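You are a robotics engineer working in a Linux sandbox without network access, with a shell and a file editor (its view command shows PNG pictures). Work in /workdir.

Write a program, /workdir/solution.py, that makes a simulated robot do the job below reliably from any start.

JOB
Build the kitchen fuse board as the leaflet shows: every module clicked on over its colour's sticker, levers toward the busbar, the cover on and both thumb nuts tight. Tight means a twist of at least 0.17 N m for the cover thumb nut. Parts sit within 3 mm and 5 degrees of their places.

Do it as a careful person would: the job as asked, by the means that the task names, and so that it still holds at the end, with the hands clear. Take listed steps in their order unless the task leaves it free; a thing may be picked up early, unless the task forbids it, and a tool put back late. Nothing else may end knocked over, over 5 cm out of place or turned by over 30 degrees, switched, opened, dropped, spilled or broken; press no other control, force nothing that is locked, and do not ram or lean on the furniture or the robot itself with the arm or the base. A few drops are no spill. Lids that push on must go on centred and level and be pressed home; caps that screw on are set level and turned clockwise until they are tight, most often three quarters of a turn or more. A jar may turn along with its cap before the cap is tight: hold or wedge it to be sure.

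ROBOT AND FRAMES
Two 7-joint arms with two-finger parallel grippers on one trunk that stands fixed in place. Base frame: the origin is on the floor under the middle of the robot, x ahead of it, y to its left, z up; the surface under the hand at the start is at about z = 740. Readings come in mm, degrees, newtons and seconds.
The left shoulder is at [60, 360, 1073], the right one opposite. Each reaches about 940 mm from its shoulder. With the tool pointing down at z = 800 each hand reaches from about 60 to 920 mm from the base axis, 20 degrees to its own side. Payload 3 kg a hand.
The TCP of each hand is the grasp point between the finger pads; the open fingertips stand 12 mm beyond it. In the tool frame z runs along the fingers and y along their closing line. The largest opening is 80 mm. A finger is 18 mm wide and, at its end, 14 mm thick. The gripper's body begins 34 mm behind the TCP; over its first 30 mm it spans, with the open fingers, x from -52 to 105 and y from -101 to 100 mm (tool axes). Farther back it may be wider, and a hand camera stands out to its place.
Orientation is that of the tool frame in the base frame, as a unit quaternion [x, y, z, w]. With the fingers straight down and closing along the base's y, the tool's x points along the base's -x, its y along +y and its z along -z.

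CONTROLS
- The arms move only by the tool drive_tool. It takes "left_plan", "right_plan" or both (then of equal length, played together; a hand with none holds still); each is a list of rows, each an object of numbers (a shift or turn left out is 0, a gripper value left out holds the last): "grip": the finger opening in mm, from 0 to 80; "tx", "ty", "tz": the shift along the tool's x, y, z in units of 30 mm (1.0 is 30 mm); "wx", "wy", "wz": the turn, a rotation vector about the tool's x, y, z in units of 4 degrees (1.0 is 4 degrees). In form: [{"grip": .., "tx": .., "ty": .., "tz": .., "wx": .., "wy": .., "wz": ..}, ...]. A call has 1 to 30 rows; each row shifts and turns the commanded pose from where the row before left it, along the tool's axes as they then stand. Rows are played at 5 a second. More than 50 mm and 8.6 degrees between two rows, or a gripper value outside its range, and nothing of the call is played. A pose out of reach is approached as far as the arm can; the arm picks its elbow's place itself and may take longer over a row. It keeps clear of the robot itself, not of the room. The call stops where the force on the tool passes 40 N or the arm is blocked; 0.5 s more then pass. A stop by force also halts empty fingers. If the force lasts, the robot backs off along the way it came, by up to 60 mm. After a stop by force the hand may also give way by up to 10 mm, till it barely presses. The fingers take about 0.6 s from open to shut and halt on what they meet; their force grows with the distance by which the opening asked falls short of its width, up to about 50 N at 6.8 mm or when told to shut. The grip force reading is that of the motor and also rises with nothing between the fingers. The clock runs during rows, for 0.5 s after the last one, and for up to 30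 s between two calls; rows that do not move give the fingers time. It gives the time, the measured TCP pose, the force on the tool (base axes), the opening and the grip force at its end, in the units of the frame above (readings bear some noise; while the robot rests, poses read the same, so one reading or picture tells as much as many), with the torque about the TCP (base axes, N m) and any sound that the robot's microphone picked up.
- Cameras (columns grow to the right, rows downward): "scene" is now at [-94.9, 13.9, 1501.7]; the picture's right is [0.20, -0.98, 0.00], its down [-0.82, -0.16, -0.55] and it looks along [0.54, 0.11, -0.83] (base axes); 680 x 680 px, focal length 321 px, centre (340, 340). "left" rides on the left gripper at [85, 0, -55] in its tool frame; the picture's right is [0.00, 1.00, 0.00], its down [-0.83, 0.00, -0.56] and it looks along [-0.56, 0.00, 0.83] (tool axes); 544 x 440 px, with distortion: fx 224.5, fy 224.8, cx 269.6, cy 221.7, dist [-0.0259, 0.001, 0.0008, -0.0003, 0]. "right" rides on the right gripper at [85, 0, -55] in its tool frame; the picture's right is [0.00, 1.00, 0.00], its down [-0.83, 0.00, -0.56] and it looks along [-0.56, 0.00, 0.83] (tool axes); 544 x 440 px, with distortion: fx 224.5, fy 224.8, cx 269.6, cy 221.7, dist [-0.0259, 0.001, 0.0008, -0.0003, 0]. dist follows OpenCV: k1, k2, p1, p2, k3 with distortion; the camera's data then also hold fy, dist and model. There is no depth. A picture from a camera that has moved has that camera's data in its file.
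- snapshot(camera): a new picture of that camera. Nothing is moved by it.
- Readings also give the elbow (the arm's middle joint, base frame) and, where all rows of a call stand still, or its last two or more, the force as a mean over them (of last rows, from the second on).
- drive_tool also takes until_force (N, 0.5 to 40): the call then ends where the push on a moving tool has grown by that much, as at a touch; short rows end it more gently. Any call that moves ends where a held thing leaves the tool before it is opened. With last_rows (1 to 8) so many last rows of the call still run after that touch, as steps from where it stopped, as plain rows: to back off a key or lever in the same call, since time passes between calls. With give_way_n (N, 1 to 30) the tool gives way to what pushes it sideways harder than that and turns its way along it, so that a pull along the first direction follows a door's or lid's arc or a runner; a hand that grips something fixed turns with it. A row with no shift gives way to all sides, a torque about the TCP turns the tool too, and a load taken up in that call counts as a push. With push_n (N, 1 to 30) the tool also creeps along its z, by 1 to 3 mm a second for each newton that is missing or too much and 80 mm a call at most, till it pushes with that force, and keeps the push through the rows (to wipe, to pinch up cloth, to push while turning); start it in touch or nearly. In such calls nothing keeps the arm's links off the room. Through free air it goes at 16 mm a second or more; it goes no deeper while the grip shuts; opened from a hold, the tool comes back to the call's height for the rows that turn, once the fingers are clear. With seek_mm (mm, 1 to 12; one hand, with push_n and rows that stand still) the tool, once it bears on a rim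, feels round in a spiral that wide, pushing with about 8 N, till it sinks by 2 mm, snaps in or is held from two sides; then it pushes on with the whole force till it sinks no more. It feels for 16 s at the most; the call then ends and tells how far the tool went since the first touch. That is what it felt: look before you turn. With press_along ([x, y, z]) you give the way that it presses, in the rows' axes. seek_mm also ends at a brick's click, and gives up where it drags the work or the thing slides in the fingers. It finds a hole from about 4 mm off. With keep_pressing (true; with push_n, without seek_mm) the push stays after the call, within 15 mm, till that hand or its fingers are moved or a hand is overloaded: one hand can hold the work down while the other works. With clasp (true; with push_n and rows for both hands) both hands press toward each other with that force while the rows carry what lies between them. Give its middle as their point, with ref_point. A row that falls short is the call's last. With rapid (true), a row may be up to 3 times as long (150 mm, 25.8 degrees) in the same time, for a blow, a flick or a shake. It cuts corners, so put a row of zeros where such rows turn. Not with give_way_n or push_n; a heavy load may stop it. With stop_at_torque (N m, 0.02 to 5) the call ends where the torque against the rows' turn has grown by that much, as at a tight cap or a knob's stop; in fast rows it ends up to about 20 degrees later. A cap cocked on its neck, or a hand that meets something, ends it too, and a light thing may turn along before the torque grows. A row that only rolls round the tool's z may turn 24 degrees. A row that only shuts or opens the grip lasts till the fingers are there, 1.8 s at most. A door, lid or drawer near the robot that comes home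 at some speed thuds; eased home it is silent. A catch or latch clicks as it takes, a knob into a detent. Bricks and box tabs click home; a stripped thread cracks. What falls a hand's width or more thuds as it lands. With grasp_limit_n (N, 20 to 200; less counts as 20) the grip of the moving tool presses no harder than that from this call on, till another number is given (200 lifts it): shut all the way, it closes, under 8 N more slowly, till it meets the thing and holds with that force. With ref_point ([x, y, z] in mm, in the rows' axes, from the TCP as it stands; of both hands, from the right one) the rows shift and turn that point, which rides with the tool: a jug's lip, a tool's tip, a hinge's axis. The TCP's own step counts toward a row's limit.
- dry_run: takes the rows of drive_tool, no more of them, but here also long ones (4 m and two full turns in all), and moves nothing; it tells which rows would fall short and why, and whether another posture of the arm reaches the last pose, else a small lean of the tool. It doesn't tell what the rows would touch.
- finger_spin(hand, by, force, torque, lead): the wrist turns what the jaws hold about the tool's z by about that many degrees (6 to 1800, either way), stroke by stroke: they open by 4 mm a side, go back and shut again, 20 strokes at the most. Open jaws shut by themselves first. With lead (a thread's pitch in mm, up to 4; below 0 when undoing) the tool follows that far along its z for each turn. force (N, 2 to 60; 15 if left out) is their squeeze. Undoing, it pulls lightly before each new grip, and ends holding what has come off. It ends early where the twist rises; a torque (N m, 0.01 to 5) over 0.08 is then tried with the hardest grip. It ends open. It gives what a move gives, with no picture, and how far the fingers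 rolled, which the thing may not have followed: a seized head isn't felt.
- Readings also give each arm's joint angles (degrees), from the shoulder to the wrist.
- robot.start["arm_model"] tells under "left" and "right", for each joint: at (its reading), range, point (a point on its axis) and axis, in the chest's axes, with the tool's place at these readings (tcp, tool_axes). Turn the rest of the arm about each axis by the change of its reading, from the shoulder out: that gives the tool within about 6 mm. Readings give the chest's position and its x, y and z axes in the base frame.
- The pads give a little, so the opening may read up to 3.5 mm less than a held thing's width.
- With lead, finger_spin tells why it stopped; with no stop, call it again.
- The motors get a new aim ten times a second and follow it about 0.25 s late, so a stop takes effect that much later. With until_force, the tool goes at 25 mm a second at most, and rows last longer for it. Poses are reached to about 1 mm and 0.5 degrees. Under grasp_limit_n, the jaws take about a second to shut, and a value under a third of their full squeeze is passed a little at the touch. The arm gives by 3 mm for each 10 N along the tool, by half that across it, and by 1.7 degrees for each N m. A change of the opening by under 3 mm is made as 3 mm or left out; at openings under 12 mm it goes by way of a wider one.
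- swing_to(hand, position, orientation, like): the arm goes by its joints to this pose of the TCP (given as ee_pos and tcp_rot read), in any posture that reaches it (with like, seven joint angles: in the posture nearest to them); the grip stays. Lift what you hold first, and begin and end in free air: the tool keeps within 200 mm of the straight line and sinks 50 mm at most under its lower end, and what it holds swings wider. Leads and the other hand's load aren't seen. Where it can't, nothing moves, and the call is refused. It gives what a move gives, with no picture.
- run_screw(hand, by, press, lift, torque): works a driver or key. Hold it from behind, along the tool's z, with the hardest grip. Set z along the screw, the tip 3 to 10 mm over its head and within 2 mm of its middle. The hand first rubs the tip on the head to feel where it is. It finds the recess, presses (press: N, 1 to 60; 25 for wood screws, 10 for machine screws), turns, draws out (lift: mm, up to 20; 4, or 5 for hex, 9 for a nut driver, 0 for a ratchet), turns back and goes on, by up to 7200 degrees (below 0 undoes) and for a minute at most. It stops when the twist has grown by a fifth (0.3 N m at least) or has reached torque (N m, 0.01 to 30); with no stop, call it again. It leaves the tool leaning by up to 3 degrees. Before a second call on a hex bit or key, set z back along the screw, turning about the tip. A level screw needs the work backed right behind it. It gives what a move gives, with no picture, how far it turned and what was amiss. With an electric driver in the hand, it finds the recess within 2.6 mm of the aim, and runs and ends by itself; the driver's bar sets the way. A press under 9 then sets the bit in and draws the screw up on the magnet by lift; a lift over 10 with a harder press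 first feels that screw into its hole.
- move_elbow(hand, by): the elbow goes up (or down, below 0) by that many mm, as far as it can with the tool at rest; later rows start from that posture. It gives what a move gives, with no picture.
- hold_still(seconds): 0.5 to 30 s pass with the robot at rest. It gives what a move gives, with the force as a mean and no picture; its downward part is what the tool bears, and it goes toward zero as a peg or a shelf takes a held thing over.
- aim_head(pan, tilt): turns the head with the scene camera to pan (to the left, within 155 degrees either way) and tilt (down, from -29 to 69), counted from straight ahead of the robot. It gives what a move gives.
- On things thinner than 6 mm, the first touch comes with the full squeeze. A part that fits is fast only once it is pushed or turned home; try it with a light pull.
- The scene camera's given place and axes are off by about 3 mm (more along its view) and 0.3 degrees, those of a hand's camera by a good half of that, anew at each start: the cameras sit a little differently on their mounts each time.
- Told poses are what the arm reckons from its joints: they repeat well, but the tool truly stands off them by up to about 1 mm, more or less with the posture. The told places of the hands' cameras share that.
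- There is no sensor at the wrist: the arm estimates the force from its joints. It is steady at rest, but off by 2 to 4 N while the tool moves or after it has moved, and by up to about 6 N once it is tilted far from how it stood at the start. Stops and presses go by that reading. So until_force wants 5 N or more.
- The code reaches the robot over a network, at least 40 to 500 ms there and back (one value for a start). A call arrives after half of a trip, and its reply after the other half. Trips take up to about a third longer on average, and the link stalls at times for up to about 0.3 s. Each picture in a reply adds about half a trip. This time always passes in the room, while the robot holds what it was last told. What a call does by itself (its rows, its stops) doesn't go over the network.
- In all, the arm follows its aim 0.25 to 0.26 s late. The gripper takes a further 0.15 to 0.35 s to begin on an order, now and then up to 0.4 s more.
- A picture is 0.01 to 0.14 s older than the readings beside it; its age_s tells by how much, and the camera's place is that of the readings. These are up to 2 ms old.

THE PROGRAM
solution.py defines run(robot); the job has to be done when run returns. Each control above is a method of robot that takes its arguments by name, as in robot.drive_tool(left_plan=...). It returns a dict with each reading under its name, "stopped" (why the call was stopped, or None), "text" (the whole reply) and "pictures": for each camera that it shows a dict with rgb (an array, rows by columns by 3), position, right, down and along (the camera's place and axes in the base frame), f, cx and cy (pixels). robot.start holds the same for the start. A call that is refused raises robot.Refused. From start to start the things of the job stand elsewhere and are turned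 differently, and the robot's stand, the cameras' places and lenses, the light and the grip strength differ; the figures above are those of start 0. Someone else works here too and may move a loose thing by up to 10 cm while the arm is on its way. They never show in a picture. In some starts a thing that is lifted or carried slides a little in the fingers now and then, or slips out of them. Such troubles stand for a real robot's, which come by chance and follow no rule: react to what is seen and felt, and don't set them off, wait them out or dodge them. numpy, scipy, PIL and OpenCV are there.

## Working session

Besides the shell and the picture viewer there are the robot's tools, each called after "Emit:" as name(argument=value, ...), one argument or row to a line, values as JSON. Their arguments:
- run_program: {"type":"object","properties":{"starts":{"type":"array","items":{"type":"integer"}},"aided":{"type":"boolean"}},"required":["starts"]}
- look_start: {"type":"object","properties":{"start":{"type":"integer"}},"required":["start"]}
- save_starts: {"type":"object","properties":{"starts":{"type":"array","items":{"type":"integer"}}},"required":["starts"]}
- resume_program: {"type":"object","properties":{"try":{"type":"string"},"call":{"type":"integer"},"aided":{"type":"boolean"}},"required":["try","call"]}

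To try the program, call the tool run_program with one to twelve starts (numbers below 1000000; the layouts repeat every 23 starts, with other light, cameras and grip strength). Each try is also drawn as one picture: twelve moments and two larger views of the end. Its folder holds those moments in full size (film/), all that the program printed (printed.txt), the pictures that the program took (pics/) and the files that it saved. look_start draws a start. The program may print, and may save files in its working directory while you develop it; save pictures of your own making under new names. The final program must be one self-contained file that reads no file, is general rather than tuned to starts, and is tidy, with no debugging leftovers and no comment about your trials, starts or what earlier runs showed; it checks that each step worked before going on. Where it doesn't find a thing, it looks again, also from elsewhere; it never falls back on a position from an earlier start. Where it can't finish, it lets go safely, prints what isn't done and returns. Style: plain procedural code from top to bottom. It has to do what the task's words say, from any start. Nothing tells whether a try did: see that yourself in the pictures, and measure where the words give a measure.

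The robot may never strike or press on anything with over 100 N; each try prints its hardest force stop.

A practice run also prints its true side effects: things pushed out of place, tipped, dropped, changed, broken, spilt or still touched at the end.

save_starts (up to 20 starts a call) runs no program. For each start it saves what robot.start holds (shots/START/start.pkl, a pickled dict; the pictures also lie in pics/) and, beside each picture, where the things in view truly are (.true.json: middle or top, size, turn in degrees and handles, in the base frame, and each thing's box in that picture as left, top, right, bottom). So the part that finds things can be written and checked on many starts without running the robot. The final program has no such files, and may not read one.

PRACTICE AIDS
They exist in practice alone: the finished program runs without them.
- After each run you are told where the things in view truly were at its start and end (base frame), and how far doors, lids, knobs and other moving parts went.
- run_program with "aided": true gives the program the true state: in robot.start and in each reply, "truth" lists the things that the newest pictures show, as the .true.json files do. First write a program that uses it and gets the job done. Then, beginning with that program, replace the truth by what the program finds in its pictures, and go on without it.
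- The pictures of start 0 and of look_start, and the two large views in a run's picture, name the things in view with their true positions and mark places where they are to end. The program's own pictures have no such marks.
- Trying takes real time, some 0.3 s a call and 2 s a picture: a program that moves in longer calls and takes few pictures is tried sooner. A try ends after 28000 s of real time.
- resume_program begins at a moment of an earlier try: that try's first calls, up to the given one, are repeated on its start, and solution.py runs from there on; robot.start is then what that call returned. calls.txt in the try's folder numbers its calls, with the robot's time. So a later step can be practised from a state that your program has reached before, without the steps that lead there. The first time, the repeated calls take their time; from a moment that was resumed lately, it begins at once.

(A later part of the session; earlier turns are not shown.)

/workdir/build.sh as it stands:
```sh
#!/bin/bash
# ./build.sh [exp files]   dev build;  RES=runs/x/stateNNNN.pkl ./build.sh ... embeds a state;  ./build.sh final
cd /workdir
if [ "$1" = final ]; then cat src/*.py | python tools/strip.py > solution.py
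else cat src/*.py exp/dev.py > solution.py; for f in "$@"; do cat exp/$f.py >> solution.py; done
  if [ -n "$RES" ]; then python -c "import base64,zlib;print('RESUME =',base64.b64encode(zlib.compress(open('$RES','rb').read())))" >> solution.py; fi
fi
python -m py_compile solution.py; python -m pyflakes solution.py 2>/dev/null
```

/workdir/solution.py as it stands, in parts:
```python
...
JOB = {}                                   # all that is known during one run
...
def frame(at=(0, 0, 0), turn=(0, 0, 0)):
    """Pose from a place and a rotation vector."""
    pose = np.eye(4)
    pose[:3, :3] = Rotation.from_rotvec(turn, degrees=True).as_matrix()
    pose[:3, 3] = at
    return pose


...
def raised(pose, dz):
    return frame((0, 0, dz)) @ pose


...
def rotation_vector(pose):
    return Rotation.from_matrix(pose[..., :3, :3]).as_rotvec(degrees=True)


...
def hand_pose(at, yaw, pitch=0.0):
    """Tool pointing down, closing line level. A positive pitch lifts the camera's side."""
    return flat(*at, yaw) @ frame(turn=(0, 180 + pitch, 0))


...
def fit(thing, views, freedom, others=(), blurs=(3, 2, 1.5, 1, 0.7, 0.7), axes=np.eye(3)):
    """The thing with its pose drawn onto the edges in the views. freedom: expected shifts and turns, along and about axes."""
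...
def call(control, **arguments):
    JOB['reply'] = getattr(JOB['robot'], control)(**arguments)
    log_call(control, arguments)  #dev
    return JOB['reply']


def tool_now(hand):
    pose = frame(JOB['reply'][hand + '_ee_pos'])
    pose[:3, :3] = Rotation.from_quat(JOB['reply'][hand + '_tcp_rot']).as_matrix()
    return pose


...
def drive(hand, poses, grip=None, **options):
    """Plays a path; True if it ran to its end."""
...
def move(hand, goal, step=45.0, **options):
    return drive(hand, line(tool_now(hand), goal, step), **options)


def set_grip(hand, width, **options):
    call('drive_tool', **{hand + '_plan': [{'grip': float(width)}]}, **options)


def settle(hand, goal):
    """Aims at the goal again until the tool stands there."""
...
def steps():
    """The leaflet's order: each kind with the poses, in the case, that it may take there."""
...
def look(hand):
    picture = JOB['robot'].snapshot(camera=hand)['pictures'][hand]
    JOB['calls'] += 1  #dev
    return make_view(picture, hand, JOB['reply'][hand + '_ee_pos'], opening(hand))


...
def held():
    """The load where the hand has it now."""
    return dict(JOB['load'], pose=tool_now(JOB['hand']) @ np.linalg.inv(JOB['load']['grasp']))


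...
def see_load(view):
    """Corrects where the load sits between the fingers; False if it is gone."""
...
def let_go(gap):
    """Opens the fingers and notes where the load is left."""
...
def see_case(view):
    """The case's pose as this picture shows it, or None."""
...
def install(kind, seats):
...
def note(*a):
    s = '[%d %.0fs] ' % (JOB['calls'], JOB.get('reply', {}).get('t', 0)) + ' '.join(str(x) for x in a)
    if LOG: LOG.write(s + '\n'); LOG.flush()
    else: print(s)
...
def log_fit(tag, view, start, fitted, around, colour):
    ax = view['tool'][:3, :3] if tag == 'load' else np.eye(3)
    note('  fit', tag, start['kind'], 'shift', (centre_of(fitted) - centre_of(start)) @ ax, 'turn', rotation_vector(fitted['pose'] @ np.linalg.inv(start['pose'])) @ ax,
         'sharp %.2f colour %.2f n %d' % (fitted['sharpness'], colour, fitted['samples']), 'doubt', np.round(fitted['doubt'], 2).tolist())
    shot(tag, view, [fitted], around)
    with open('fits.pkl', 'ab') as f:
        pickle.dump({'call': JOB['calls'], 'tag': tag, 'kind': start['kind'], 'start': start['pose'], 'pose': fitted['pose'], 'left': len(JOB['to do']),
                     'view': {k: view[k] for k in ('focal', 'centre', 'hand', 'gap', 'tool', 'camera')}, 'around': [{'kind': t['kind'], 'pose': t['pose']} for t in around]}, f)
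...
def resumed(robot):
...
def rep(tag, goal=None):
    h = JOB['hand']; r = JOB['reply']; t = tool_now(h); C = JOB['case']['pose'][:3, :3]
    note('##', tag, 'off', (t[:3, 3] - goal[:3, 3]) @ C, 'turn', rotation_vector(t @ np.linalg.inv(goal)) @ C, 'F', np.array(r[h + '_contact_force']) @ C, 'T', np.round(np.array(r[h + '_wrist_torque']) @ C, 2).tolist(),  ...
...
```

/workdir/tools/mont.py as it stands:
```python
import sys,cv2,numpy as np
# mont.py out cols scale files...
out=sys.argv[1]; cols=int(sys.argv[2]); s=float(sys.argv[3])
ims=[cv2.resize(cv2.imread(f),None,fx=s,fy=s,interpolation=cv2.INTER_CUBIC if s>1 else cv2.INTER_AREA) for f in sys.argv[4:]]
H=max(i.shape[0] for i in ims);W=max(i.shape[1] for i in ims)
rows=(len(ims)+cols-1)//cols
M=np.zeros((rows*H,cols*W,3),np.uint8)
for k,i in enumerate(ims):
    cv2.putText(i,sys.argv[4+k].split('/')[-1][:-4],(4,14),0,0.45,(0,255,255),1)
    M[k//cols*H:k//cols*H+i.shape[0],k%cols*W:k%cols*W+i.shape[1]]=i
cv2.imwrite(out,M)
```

```bash
cd /workdir && ls runs/011_start23 | tr '\n' ' ' | cut -c1-1500; echo; cut -c1-330 runs/011_start23/log.txt | head -90
```

```text
calls.txt film film.png fits.pkl log.txt pics printed.txt solution.py state0026.pkl state0067.pkl state0152.pkl state0216.pkl state0256.pkl v0032_seen.jpg v0036_seen.jpg v0047_case.jpg v0047_load.jpg v0053_case.jpg v0053_load.jpg v0064_case.jpg v0064_load.jpg v0067_after.jpg v0067_case.jpg v0072_seen.jpg v0077_seen.jpg v0121_seen.jpg v0124_seen.jpg v0135_case.jpg v0135_load.jpg v0141_case.jpg v0141_load.jpg v0149_case.jpg v0149_load.jpg v0152_after.jpg v0152_case.jpg v0159_seen.jpg v0164_seen.jpg v0175_load.jpg v0183_seen.jpg v0188_seen.jpg v0199_case.jpg v0199_load.jpg v0202_case.jpg v0202_load.jpg v0213_case.jpg v0213_load.jpg v0216_after.jpg v0216_case.jpg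 v0221_seen.jpg v0226_seen.jpg v0237_case.jpg v0237_load.jpg v0243_case.jpg v0243_load.jpg v0253_case.jpg v0253_load.jpg v0256_after.jpg v0256_case.jpg v0262_seen.jpg v0267_seen.jpg 

[26 24s] survey: cover [572 -58] up 0.52; case [552 126] up 0.35; yellow module [245 -46] (0, -90, 0) 0.45; red module [354 -53] (0, -90, 0) 0.42; purple module [789 150] up 0.33; green module [716 126] up 0.32; busbar [338 180] up 0.30; earth bar [471 286] (0, 90, 0) 0.30; pink module [852 -17] up 0.30; blue module [355  51] up
[26 24s] checkpoint grommet cpu 27
[26 24s] ===  grommet [599.3 337.3 750.5] left site 0 [ 0.   0.  28.5] y61 p0 > y177 p0 slack 13 worth 17 SEAT
[26 24s] travel right [ 330. -450. 1120.] [-0. -0.] lifts 0 0 
[29 60s] travel left [599.3 337.3 857.5] [61.  0.] lifts 0 0 
[32 67s]   fit seen grommet shift [-0.7  0.3  0. ] turn [ 0.  -0.  -0.5] sharp 0.18 colour 0.94 n 139 doubt [0.22, 0.39, 0.49, 0.1, 0.1, 0.57]
[36 70s]   fit seen grommet shift [-1.2 -1.9  0.3] turn [-0.  -0.  -0.8] sharp 0.19 colour 0.95 n 136 doubt [0.24, 0.43, 0.44, 0.1, 0.1, 0.43]
[43 77s] gripped 10.8 of 9.4 force 42.5
[43 77s] travel left [599.5  44.5 860.1] [177.   0.] lifts 30 30 
[44 78s] travel left [599.5  44.5 860.1] [177.   0.] lifts 0 30 
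[47 85s]   fit load grommet shift [-0.6 -0.1 -0.1] turn [ 0.3  4.3 -0.5] sharp 0.34 colour 0.49 n 66 doubt [0.88, 0.09, 0.82, 0.32, 2.16, 0.3]
[47 85s]   fit case case shift [-0.5 -0.5 -0.1] turn [ 0.1 -0.2  0.1] sharp 0.61 colour 0.78 n 1238 doubt [0.03, 0.04, 0.08, 0.06, 0.04, 0.02]
[53 92s]   fit load grommet shift [ 0.8 -0.2 -0.7] turn [-0.1  3.6 -0.3] sharp 0.37 colour 0.45 n 66 doubt [0.88, 0.1, 0.75, 0.32, 1.85, 0.31]
[53 92s]   fit case case shift [-0.3  0.2 -1.2] turn [ 0.1 -0.2  0. ] sharp 0.54 colour 0.77 n 954 doubt [0.03, 0.04, 0.06, 0.05, 0.03, 0.02]
[53 92s] line up miss [ 0.  -0.5 -1.4]
[57 95s] ## above off [ 0.7  0.2 25.9] turn [-0.1 -0.1 -0.1] F [-0.1 -0.5  0.7] T [0.05, 0.13, 0.05] op 10.8
[58 96s]    ! drive_tool {'until_force': 7} ["stopped in row 4 (left hand): the force on the tool changed by as much as was asked; the commanded pose now lies on the row's line, as far along as the tool got"]
[58 96s] ## down off [ 0.6  0.2 20.8] turn [ 0.1  0.1 -0.1] F [-0.6  0.2  0.7] T [-0.01, 0.06, 0.06] op 10.8
[59 101s]    ! drive_tool {'push_n': 10, 'seek_mm': 3} ['the left tool went since the first touch: [2.3, 0.8, -7.0]', 'stopped in row 3 (left hand): it sank and bears again, or is held from two sides; the commanded pose is now the measured one']
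[59 101s] ## seek off [-1.8 -0.3 13.3] turn [0.2 0.7 0. ] F [-1.   0.2  0.6] T [-0.07, 0.1, 0.16] op 10.8
[60 103s] ## push 10 off [-1.7 -0.2 13. ] turn [0.2 0.9 0.2] F [ 4.  -2.2 11.2] T [-0.1, 0.1, 0.23] op 10.8
[61 104s] ## push 20 off [-1.7 -0.2 12.8] turn [0.2 1.1 0.3] F [ 7.8 -3.8 18.8] T [-0.13, 0.18, 0.26] op 10.8
[62 106s] ## push 30 off [-1.5 -0.2 11.7] turn [0.2 1.1 0.2] F [14.4 -5.7 28. ] T [-0.17, 0.16, 0.27] op 10.8
[63 107s] ## rest off [-1.5 -0.1 11.2] turn [0.2 1.2 0.3] F [14.2 -5.3 27.1] T [-0.12, 0.23, 0.29] op 10.8
[64 107s]   fit load grommet shift [ 1.   0.1 -0.9] turn [-0.1  2.9 -0.4] sharp 0.37 colour 0.46 n 68 doubt [0.92, 0.09, 0.76, 0.31, 1.7, 0.28]
[64 107s]   fit case case shift [-0.1  0.3 -1. ] turn [ 0.1 -0.2  0. ] sharp 0.47 colour 0.71 n 759 doubt [0.04, 0.04, 0.05, 0.04, 0.03, 0.02]
[64 107s]    in case [-3.8  0.3 11.8] [0.3 4.1 0.7]
[65 110s] ## open off [-1.6  0.  10.7] turn [0.1 1.4 0.3] F [-0.7  0.1  0.4] T [-0.03, 0.09, 0.14] op 16.8
[67 111s]   fit case case shift [ 0.2 -0.3 -0.9] turn [ 0.1 -0.2 -0. ] sharp 0.55 colour 0.74 n 1099 doubt [0.03, 0.04, 0.06, 0.05, 0.03, 0.02]
[67 111s]   fit after grommet shift [ 5.4 -0.4  5.4] turn [-1.5 -0.4 -0.2] sharp 0.50 colour 0.00 n 122 doubt [0.89, 0.15, 0.78, 0.49, 1.91, 0.38]
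[67 111s]    seated [-5.5  0.4  5.4] [ 1.5  0.5 -0.2]
[67 111s] checkpoint grommet cpu 36
[67 111s] ===  grommet [641.9 246.5 751.5] left site 0 [ 0.   4.  21.5] y121 p30 > y-3 p30 slack 13 worth 17 SEAT
[68 120s] travel left [639.8 249.9 851.5] [121.  30.] lifts 30 30 
[69 121s] travel left [639.8 249.9 851.5] [121.  30.] lifts 0 30 
[72 128s]   fit seen grommet shift [-1.2  0.1  0.2] turn [ 0.  -0.  -1.6] sharp 0.28 colour 0.94 n 124 doubt [0.2, 0.29, 0.49, 0.1, 0.1, 0.63]
[77 132s]   fit seen grommet shift [-0.  -0.3  0. ] turn [-0.   0.   0.1] sharp 0.27 colour 0.95 n 121 doubt [0.17, 0.26, 0.48, 0.1, 0.1, 0.38]
[84 139s] gripped 11.5 of 9.4 force 41.3
[86 141s] travel left [ 330.  300. 1050.] [-0. 20.] lifts 0 0 
[88 145s] travel right [ 330. -100. 1050.] [-0. 20.] lifts 0 30 
[115 169s] survey: cover [572 -58] up 0.52; case [552 124] up 0.35; yellow module [245 -46] (0, -90, 0) 0.46; red module [354 -52] (0, -90, 0) 0.43; purple module [789 150] up 0.34; green module [716 126] up 0.33; blue module [355  51] up 0.31; busbar [338 180] up 0.31; pink module [852 -17] up 0.30; earth bar [471 286] (0, 90, 
[115 169s] ===  grommet [641.5 247.1 751.4] left site 0 [ 0.   8.  21.5] y119 p30 > y-3 p30 slack 13 worth 16 SEAT
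[115 169s] travel right [ 330. -450. 1120.] [-0. -0.] lifts 0 30 
[118 205s] travel left [637.6 254.1 851.4] [119.  30.] lifts 0 0 
[121 212s]   fit seen grommet shift [-0.9 -0.3  0.1] turn [ 0.  -0.  -1.1] sharp 0.28 colour 0.95 n 122 doubt [0.19, 0.28, 0.49, 0.1, 0.1, 0.61]
[124 214s]   fit seen grommet shift [-0.1 -0.2  0.2] turn [0.  0.  0.2] sharp 0.28 colour 0.96 n 118 doubt [0.16, 0.24, 0.48, 0.1, 0.1, 0.38]
[131 221s] gripped 11.3 of 9.4 force 42.1
[131 221s] travel left [555.9  47.2 852.8] [-3. 30.] lifts 60 0 
[132 222s] travel left [555.9  47.2 852.8] [-3. 30.] lifts 0 0 
[135 225s]   fit load grommet shift [ 2.4  0.1 -3.2] turn [ 0.1 -2.5  0.5] sharp 0.30 colour 0.97 n 88 doubt [0.64, 0.1, 0.59, 0.28, 1.34, 0.31]
[135 225s]   fit case case shift [-1.  -0.6  0.7] turn [0.1 0.1 0. ] sharp 0.62 colour 0.86 n 1074 doubt [0.06, 0.05, 0.09, 0.07, 0.05, 0.03]
[141 231s]   fit load grommet shift [ 0.7  0.2 -0.8] turn [0.1 1.1 0. ] sharp 0.30 colour 0.94 n 106 doubt [0.64, 0.09, 0.58, 0.28, 1.44, 0.31]
[141 231s]   fit case case shift [-0.   0.1 -0.7] turn [0.2 0.1 0. ] sharp 0.49 colour 0.85 n 837 doubt [0.06, 0.05, 0.07, 0.06, 0.06, 0.03]
[141 231s] line up miss [-0.2 -0.1 -1.7]
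[142 232s] ## above off [-0.2 -0.2 26. ] turn [0.2 0.1 0. ] F [ 0.5 -1.1  1.7] T [0.05, 0.16, 0.07] op 11.3
[143 235s]    ! drive_tool {'until_force': 7} ["stopped in row 9 (left hand): the force on the tool changed by as much as was asked; the commanded pose now lies on the row's line, as far along as the tool got"]
[143 235s] ## down off [ 1.1 -0.1  6.8] turn [0.2 0.1 0. ] F [-0.8 -0.9  1.3] T [0.07, -0.04, 0.02] op 11.3
[144 241s]    ! drive_tool {'push_n': 10, 'seek_mm': 3} ['the left tool went since the first touch: [-2.1, 0.6, -0.1]', 'stopped in row 3 (left hand): it sank and bears again, or is held from two sides; the commanded pose is now the measured one']
[144 241s] ## seek off [ 3.3 -0.7  6.6] turn [ 0.1  1.2 -0.6] F [-0.8  0.7  2.8] T [0.02, -0.01, -0.07] op 11.3
[145 243s] ## push 10 off [ 2.6 -0.1  6.8] turn [ 0.1  1.3 -0.7] F [ 1.5 -0.7  9.8] T [0.02, 0.01, -0.07] op 11.3
[146 245s] ## push 20 off [2.5 0.1 6.8] turn [ 0.2  1.4 -0.7] F [ 4.6 -0.7 17.6] T [0.04, 0.03, -0.05] op 11.3
[147 246s] ## push 30 off [2.5 0.2 6.8] turn [ 0.2  1.3 -0.7] F [ 9.5 -3.1 29.9] T [0.01, 0.02, -0.06] op 11.3
[148 247s] ## rest off [2.4 0.3 6.7] turn [ 0.3  1.3 -0.6] F [ 9.3 -3.1 29.9] T [0.04, -0.02, -0.03] op 11.3
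[149 247s]   fit load grommet shift [-0.9  0.1  0.2] turn [-0.4  1.2  0.2] sharp 0.35 colour 0.88 n 112 doubt [0.65, 0.07, 0.58, 0.24, 1.52, 0.29]
[149 247s]   fit case case shift [-0.9 -0.2 -0.8] turn [ 0.4 -0.  -0.3] sharp 0.48 colour 0.84 n 685 doubt [0.06, 0.05, 0.07, 0.08, 0.05, 0.03]
[149 247s]    in case [ 0.4 -0.   6.4] [ 0.4  0.  -0.7]
[150 250s] ## open off [2.4 0.3 6.7] turn [ 0.3  1.3 -0.6] F [-1.   0.4  1.5] T [0.02, -0.02, -0.06] op 17.2
[152 251s]   fit case case shift [-0.4  0.3 -0.7] turn [0.1 0.  0.1] sharp 0.52 colour 0.83 n 932 doubt [0.06, 0.04, 0.07, 0.06, 0.06, 0.03]
[152 251s]   fit after grommet shift [ 0.8  0.4 -0.2] turn [-1.8 -1.  -1. ] sharp 0.33 colour 0.00 n 133 doubt [0.42, 0.1, 1.21, 0.53, 1.42, 0.39]
[152 251s]    seated [-1.  -0.1 -0.2] [ 1.7  1.1 -1. ]
[152 251s] checkpoint grommet cpu 80
[152 251s] ===  grommet [307.1  60.6 751.6] right site 1 [ 0.   0.  21.5] y169 p15 > y-120 p15 slack 14 worth 26 to [257.5 425. ]
[152 251s] travel left [ 330.  450. 1120.] [-0. -0.] lifts 30 0 
[153 260s] travel left [ 330.  450. 1120.] [-0. -0.] lifts 0 0 
[156 265s] travel right [307.1  60.6 851.6] [169.  15.] lifts 0 150 
[159 270s]   fit seen grommet shift [ 1.6 -0.6 -0.5] turn [ 0.  0. -1.] sharp 0.32 colour 0.86 n 83 doubt [0.24, 0.19, 0.48, 0.1, 0.1, 0.92]
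[164 273s]   fit seen grommet shift [-0.4  0.6 -0.8] turn [0.  0.  0.6] sharp 0.59 colour 0.77 n 91 doubt [0.25, 0.1, 0.37, 0.1, 0.1, 0.52]
[171 281s] gripped 29.4 of 30.0 force 42.2
[171 281s] travel right [257.5 425.  791.8] [-120.   15.] lifts 60 0 
[172 282s] travel right [257.5 425.  791.8] [-120.   15.] lifts 0 0 
[172 282s] swing refused it found no way there; nothing moved
[175 285s]   fit load grommet shift [-0.   0.1 -1.1] turn [ 0.   1.9 -0. ] sharp 0.41 colour 0.95 n 49 doubt [1.28, 0.33, 0.89, 0.34, 1.8, 0.37]
[177 288s] set down [0.2 0.6 1.6] [-0.2, 0.3, 3.3]
[179 290s] ===  grommet [257.7 425.6 751.8] right site 0 [ 0.   0.  24.5] y150 p-30 > y177 p-30 slack 13 worth 17 SEAT
[180 292s] travel right [257.7 425.6 854.8] [150. -30.] lifts 0 30 
[183 295s]   fit seen grommet shift [ 0.1 -0.6 -0.2] turn [-0.   0.   0.8] sharp 0.35 colour 0.95 n 132 doubt [0.49, 0.3, 0.45, 0.1, 0.1, 0.38]
[188 298s]   fit seen grommet shift [-1.4  0.6 -0.7] turn [ 0.  -0.  -0.5] sharp 0.33 colour 0.75 n 122 doubt [0.88, 0.54, 0.33, 0.1, 0.1, 0.35]
[195 305s] gripped 11.3 of 9.4 force 41.8
[195 305s] travel right [493.7  50.4 856.8] [177. -30.] lifts 30 60 
[196 306s] travel right [493.7  50.4 856.8] [177. -30.] lifts 0 30 
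```

```bash
cd /workdir && cut -c1-330 runs/011_start23/log.txt | tail -n +91; cd runs/011_start23; python ../../tools/mont.py ../../view/a.png 3 0.6 v0036_seen.jpg v0053_load.jpg v0067_after.jpg v0124_seen.jpg v0141_load.jpg v0152_after.jpg v0202_load.jpg v0216_after.jpg v0256_after.jpg
```

```text
[199 309s]   fit load grommet shift [ 0.4  0.2 -1. ] turn [-0.   1.6  0.1] sharp 0.40 colour 0.85 n 62 doubt [0.67, 0.11, 0.53, 0.34, 0.58, 0.36]
[199 309s]   fit case case shift [ 0.5 -0.3 -0.1] turn [-0.   0.  -0.1] sharp 0.51 colour 0.84 n 670 doubt [0.08, 0.06, 0.11, 0.06, 0.06, 0.04]
[202 313s]   fit load grommet shift [ 0.5  0.  -0.3] turn [0.  0.4 0.1] sharp 0.39 colour 0.86 n 62 doubt [0.68, 0.11, 0.53, 0.34, 0.57, 0.36]
[202 313s]   fit case case shift [-0.   0.4 -0.2] turn [ 0.  0. -0.] sharp 0.38 colour 0.82 n 677 doubt [0.06, 0.03, 0.06, 0.05, 0.05, 0.03]
[202 313s] line up miss [0.6 0.1 0. ]
[206 316s] ## above off [-0.8  0.9 26.6] turn [ 0.  -0.2 -0.1] F [-0.5 -1.1 -1.6] T [0.23, 0.07, -0.02] op 11.3
[207 319s]    ! drive_tool {'until_force': 7} ["stopped in row 9 (right hand): the force on the tool changed by as much as was asked; the commanded pose now lies on the row's line, as far along as the tool got"]
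[207 319s] ## down off [-0.8 -0.1  6.5] turn [ 0.   0.8 -0.2] F [-0.6 -0.7 -0.4] T [0.22, 0.29, -0.04] op 11.3
[208 336s]    ! drive_tool {'push_n': 10, 'seek_mm': 3} ['the right tool went since the first touch: [-3.0, -1.1, -3.9]']
[208 336s] ## seek off [1.9 1.2 1.2] turn [ 0.2  3.5 -1.2] F [-5.3 10.2  8.5] T [0.2, 0.91, -0.06] op 11.3
[209 338s] ## push 10 off [1.9 1.1 1. ] turn [ 0.3  3.8 -1.1] F [-6.5  8.4  7.5] T [0.21, 0.93, -0.14] op 11.3
[210 339s] ## push 20 off [ 5.8 -1.6 -0.4] turn [-0.   4.6 -0.6] F [ 7.1 10.2 19.9] T [0.2, 1.92, 0.13] op 11.3
[211 341s] ## push 30 off [ 5.7 -1.7 -0.4] turn [ 0.   4.5 -0.6] F [ 9.3 12.1 29.6] T [0.33, 1.53, 0.15] op 11.3
[212 342s] ## rest off [ 5.7 -1.7 -0.4] turn [ 0.   4.5 -0.6] F [ 9.1 12.7 30.4] T [0.21, 1.42, 0.09] op 11.3
[213 342s]   fit load grommet shift [-0.2 -0.  -1.5] turn [ 0.   0.3 -0. ] sharp 0.21 colour 0.15 n 68 doubt [0.89, 0.13, 0.58, 0.36, 0.44, 0.38]
[213 342s]   fit case case shift [ 0.  -0.2  0.4] turn [-0.2  0.  -0.1] sharp 0.34 colour 0.71 n 473 doubt [0.08, 0.03, 0.05, 0.04, 0.04, 0.04]
[213 342s]    in case [ 3.1 -1.9  0.3] [-0.3  4.8 -0.5]
[214 344s] ## open off [ 5.6 -3.8 -3.6] turn [-0.   6.2 -1.6] F [ 5.7  5.5 20.3] T [0.25, 2.33, -0.61] op 17.2
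[216 345s]   fit case case shift [-0.4 -0.   0.4] turn [-0.   0.2 -0.2] sharp 0.36 colour 0.82 n 667 doubt [0.08, 0.03, 0.07, 0.05, 0.05, 0.03]
[216 345s]   fit after grommet shift [-6.6  1.1 -5.8] turn [ 2.6 -1.2 -0.4] sharp 0.48 colour 0.00 n 96 doubt [1.03, 0.08, 0.54, 0.9, 1.64, 0.38]
[216 345s]    seated [ 6.5 -1.2 -5.8] [-2.7  1.  -0.4]
[216 345s] checkpoint busbar cpu 90
[216 345s] ===  busbar [338.5 179.7 754. ] right site 0 [-9.2  4.4 25.5] y84 p0 > y-4 p0 slack 14 worth 16 SEAT
[217 347s] travel right [339.5 188.8 856. ] [84.  0.] lifts 30 0 
[218 348s] travel right [339.5 188.8 856. ] [84.  0.] lifts 0 0 
[221 352s]   fit seen busbar shift [-0.   2.  -0.8] turn [-0.  0. -0.] sharp 0.68 colour 0.82 n 273 doubt [0.05, 0.12, 0.26, 0.1, 0.1, 0.06]
[226 356s]   fit seen busbar shift [-0.  -0.1 -0.7] turn [ 0. -0.  0.] sharp 0.62 colour 0.84 n 252 doubt [0.04, 0.1, 0.14, 0.09, 0.1, 0.04]
[233 363s] gripped 14.7 of 16.25 force 41.8
[233 363s] travel right [553.5 174.1 853.8] [-4. -0.] lifts 60 60 
[234 364s] travel right [553.5 174.1 853.8] [-4. -0.] lifts 0 60 
[237 368s]   fit load busbar shift [ 0.3 -0.2  0.1] turn [ 0.3 -0.4 -0.1] sharp 0.48 colour 0.82 n 216 doubt [0.09, 0.07, 0.1, 0.31, 0.11, 0.04]
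[237 368s]   fit case case shift [-2.4  1.1 -0.5] turn [-0.3 -0.1 -0.9] sharp 0.41 colour 0.87 n 1086 doubt [0.08, 0.05, 0.09, 0.09, 0.05, 0.03]
[243 374s]   fit load busbar shift [-0.4 -0.1  0.5] turn [ 0.2 -0.5  0.1] sharp 0.53 colour 0.77 n 215 doubt [0.09, 0.07, 0.1, 0.3, 0.11, 0.04]
[243 374s]   fit case case shift [-0.9  0.2 -0.4] turn [-0.2 -0.1  0. ] sharp 0.44 colour 0.85 n 669 doubt [0.05, 0.04, 0.05, 0.06, 0.05, 0.03]
[243 374s] line up miss [-1.1  0.3 -0.4]
[247 377s] ## above off [ 0.4 -0.2 16. ] turn [ 0.2 -0.4 -0. ] F [ 0.1 -0.6 -1.8] T [0.22, 0.12, -0.07] op 14.5
[248 379s]    ! drive_tool {'until_force': 7} ["stopped in row 7 (right hand): the force on the tool changed by as much as was asked; the commanded pose now lies on the row's line, as far along as the tool got"]
[248 379s] ## down off [-0.5 -0.4  4.3] turn [-0.2 -0.4  0.1] F [-0.3  0.6 -1.2] T [0.14, 0.12, -0.19] op 14.5
[249 381s] ## push 10 off [-0.3 -0.4  4.2] turn [-0.4 -0.2  0.1] F [0.6 4.1 9.9] T [0.1, -0.19, -0.09] op 14.5
[250 383s] ## push 20 off [-0.4 -0.5  4.2] turn [-0.2 -0.1  0.1] F [ 3.7  8.4 19.2] T [0.12, -0.1, -0.21] op 14.5
[251 385s] ## push 30 off [-0.6 -0.5  4.2] turn [-0.2 -0.   0.1] F [ 7.4 13.  28.5] T [0.14, -0.06, -0.17] op 14.5
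[252 386s] ## rest off [-0.8 -0.6  4.2] turn [-0.2  0.1  0.1] F [ 6.9 12.8 28.7] T [0.15, -0.08, -0.14] op 14.5
[253 386s]   fit load busbar shift [ 0.3 -0.  -0.5] turn [0.2 2.8 0.2] sharp 0.51 colour 0.85 n 235 doubt [0.09, 0.06, 0.1, 0.24, 0.11, 0.04]
[253 386s]   fit case case shift [ 0.1  0.  -0.5] turn [-0.  -0.1 -0. ] sharp 0.43 colour 0.85 n 566 doubt [0.04, 0.05, 0.04, 0.06, 0.05, 0.03]
[253 386s]    in case [ 0.2 -0.5  4.7] [ 0.1 -2.7 -0. ]
[254 388s] ## open off [-1.5 -0.4  4.1] turn [-0.2  0.1  0.2] F [ 0.4 -0.4 -0.4] T [0.2, 0.24, -0.16] op 20.7
[256 389s]   fit case case shift [ 0.1  0.  -0.5] turn [-0.1 -0.2 -0. ] sharp 0.45 colour 0.85 n 841 doubt [0.05, 0.04, 0.05, 0.05, 0.03, 0.03]
[256 389s]   fit after busbar shift [-0.6  0.2  1.6] turn [-0.3  0.4 -0.1] sharp 0.53 colour 0.00 n 301 doubt [0.14, 0.04, 0.23, 0.18, 0.22, 0.04]
[256 389s]    seated [ 0.7 -0.1  1.6] [ 0.4 -0.4 -0.1]
[256 389s] checkpoint neutral bar cpu 93
[256 389s] ===  neutral bar [257.1 184.9 747.5] right site 1 [-10.5  -0.   21. ] y-102 p-35 > y-150 p55 slack 14 worth 19 to [315.  412.5]
[257 393s] travel right [258.2 190.3 848. ] [-102.  -35.] lifts 60 30 
[258 394s] travel right [258.2 190.3 848. ] [-102.  -35.] lifts 0 30 
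[258 394s] swing refused it found no way there; nothing moved
[262 403s]   fit seen neutral bar shift [ 0.2 -0.  -0.8] turn [-0.  -0.  -0.3] sharp 0.56 colour 0.64 n 213 doubt [0.09, 0.22, 0.21, 0.1, 0.1, 0.22]
[267 406s]   fit seen neutral bar shift [-0.3 -1.  -0.4] turn [-0.  -0.   0.1] sharp 0.53 colour 0.57 n 211 doubt [0.08, 0.24, 0.08, 0.09, 0.09, 0.4]
[274 415s] gripped 52.9 of 54.0 force 41.2
[274 415s] travel right [305.9 407.2 791.3] [-150.   55.] lifts 60 60 
[275 416s] travel right [305.9 407.2 791.3] [-150.   55.] lifts 30 30 
[276 417s] travel right [305.9 407.2 791.3] [-150.   55.] lifts 30 30 
[277 418s] travel right [305.9 407.2 791.3] [-150.   55.] lifts 30 30 
[278 419s] swing refused it found no way there; nothing moved
[279 422s]    ! drive_tool {} ['right hand out of reach, approached as far as the arm can: row 13 (row 13: the arm would meet the other arm; short by 6.0 mm and 2.0 degrees)']
```

View /workdir/view/a.png

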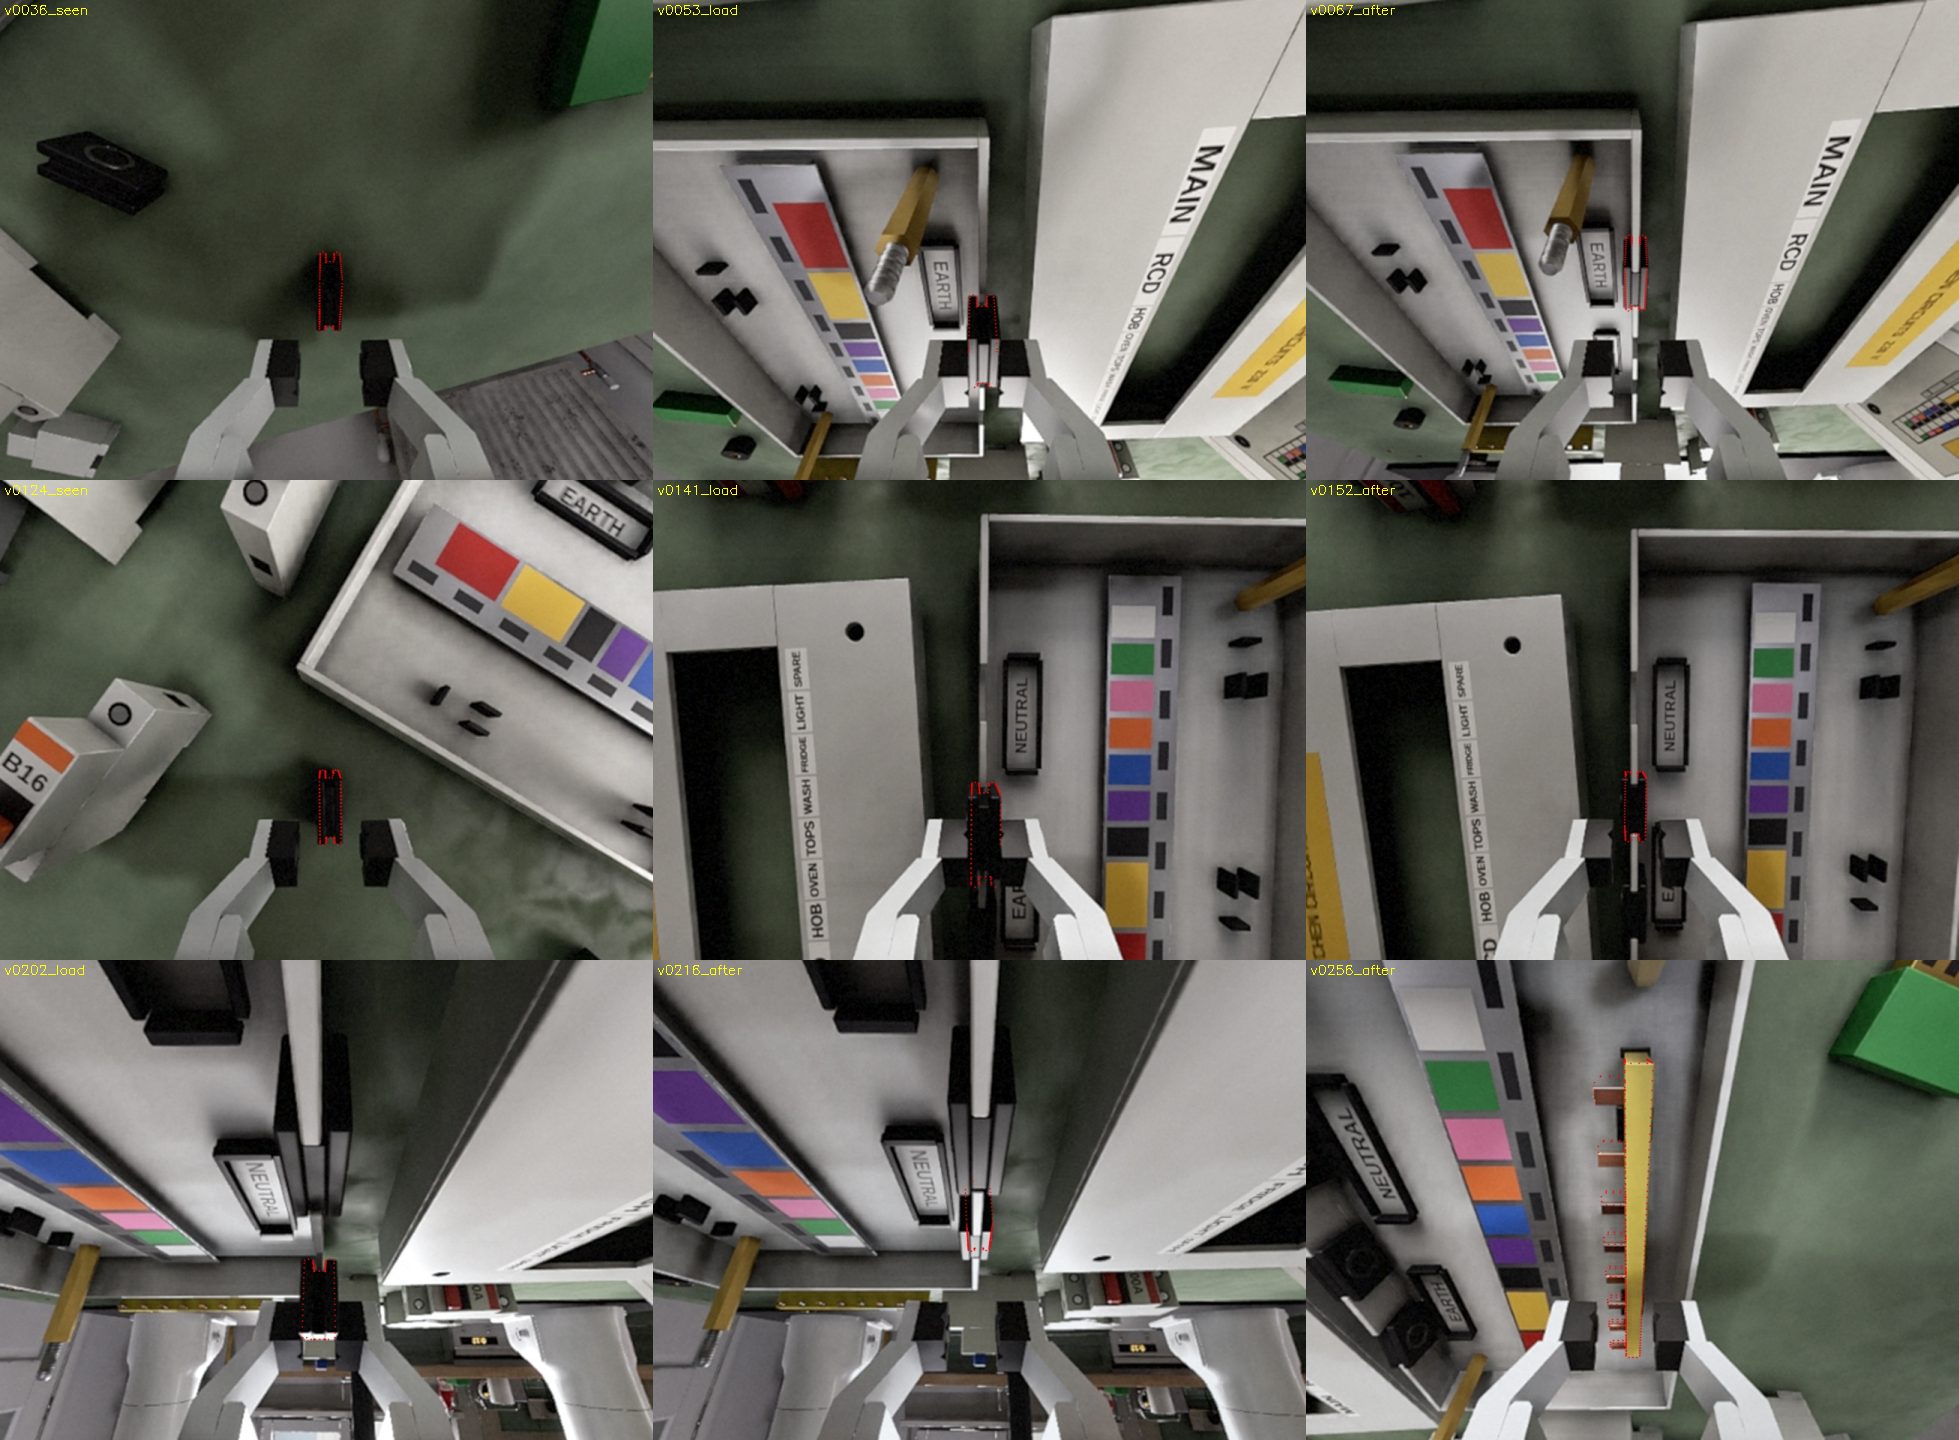

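```bash
cd /workdir && cat > exp/e9.py <<'E'
def nudge(hand, d, **kw):
    t = tool_now(hand); return drive(hand, [t, frame(d) @ t], **kw)
def curve(hand, goal, most=36, step=.8):
    call('hold_still', seconds=.5); F0 = np.array(JOB['reply'][hand + '_contact_force']); lat = np.zeros(2)
    for i in range(45):
        if not nudge(hand, (*lat, -step)): break
        F = np.array(JOB['reply'][hand + '_contact_force']) - F0
        rep('step %d lat %s' % (i, lat), goal)
        lat = np.clip(F[:2] * .1, -1, 1) * (np.linalg.norm(F[:2]) > 1.5)
        if F[2] > most: break
def after(hand, kind, seat, goal):
    view = look(hand); g = JOB['load']['grasp']; see_load(view); c = see_case(view)
    if c is not None:
        e = np.linalg.inv(c) @ held()['pose']; note('   in case', e[:3, 3] - seat[:3, 3], rotation_vector(e @ np.linalg.inv(seat)))
    nudge(hand, (0, 0, 6)); rep('unload', goal)
    width = JOB['load']['width']
    let_go(width + 6); rep('open', goal)
    move(hand, raised(tool_now(hand), 45))
    check(hand, kind, seat)
def check(hand, kind, seat):
    view = look(hand); c = see_case(view)
    if c is not None:
        st = {'kind': kind, 'pose': c @ seat}
        f = fit(st, [view], np.array([2, 2, 2, 2, 2, 2.]), [JOB['case']]); log_fit('after', view, st, f, [JOB['case']], 0)
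        e = np.linalg.inv(c) @ f['pose']; note('   seated', e[:3, 3] - seat[:3, 3], rotation_vector(e @ np.linalg.inv(seat)))
def experiment(hand, kind, seat, case, goal):
    rep('above', goal)
    curve(hand, goal)
    after(hand, kind, seat, goal)
    return True
def run(robot):
    resumed(robot)
    hand = JOB['hand']; seat = steps()[3][1][0]
    top = JOB['case']['pose'] @ seat @ hand_pose((0, 0, 27 + 12), 180)
    set_grip(hand, 0); settle(hand, raised(top, 12)); settle(hand, raised(top, 5)); curve(hand, top); move(hand, raised(top, 45)); set_grip(hand, 40); check(hand, 'busbar', seat)
    for kind, seats in steps():
        if kind in ('dark module', 'purple module'): install(kind, seats)
E
RES=runs/011_start23/state0256.pkl ./build.sh e9; ls -la solution.py; sed -n '254,258p' runs/011_start23/calls.txt
```

```text
-rw-r--r-- 1 agent agent 98105 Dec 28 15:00 solution.py
254 388.2 s drive_tool
255 389.0 s drive_tool
256 389.1 s snapshot
257 392.9 s drive_tool
258 394.1 s drive_tool
```

Emit:
resume_program(
  try="011_start23",
  call=256,
)

```text
start 23: the program ran to its end; ended at 546 s after 180 calls; force stops 1, the hardest at 42 N; side effects: none; picture: runs/012_start23/film.png
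truly, at the start (base frame, mm): fuse board case middle [552.0, 125.0, 776.0], turned 177.0 degrees; cable entry grommet middle [640.0, 247.0, 751.0], turned 120.0 degrees; cable entry grommet middle [599.0, 337.0, 751.0], turned 61.0 degrees; cable entry grommet middle [307.0, 60.0, 751.0], turned 79.0 degrees; yellow busbar middle [338.0, 179.0, 753.0], turned -96.0 degrees; fuse board cover middle [571.0, -58.0, 754.0], turned -180.0 degrees; red isolator middle [354.0, -53.0, 758.0], turned -171.0 degrees; yellow safety trip middle [245.0, -46.0, 758.0], turned -46.0 degrees; black hob breaker middle [794.0, -4.0, 777.0], turned 169.0 degrees; purple oven breaker middle [788.0, 150.0, 777.0], turned 166.0 degrees; blue worktop breaker middle [354.0, 51.0, 777.0], turned 169.0 degrees; orange washer breaker middle [731.0, 273.0, 777.0], turned 168.0 degrees; pink fridge breaker middle [851.0, -17.0, 777.0], turned 161.0 degrees; green lighting breaker middle [715.0, 126.0, 777.0], turned -180.0 degrees; blanking module middle [874.0, 373.0, 749.0], turned 116.0 degrees; rail end stop middle [849.0, 271.0, 759.0], turned -165.0 degrees
truly, at the end (base frame, mm): fuse board case middle [551.0, 125.0, 776.0], turned 177.0 degrees; cable entry grommet middle [547.0, 46.0, 758.0], turned -3.0 degrees; cable entry grommet middle [599.0, 44.0, 758.0], turned 177.0 degrees; cable entry grommet middle [495.0, 50.0, 758.0], turned 177.0 degrees; yellow busbar middle [542.0, 177.0, 764.0], turned 174.0 degrees; fuse board cover middle [571.0, -59.0, 754.0], turned -180.0 degrees; red isolator middle [354.0, -53.0, 758.0], turned -171.0 degrees; yellow safety trip middle [245.0, -46.0, 758.0], turned -46.0 degrees; black hob breaker middle [574.0, 123.0, 782.0], turned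 177.0 degrees; purple oven breaker middle [551.0, 125.0, 783.0], turned 177.0 degrees; blue worktop breaker middle [354.0, 51.0, 777.0], turned 169.0 degrees; orange washer breaker middle [731.0, 273.0, 777.0], turned 168.0 degrees; pink fridge breaker middle [851.0, -17.0, 777.0], turned 161.0 degrees; green lighting breaker middle [715.0, 126.0, 777.0], turned -180.0 degrees; blanking module middle [874.0, 373.0, 749.0], turned 116.0 degrees; rail end stop middle [849.0, 271.0, 759.0], turned -165.0 degrees
```

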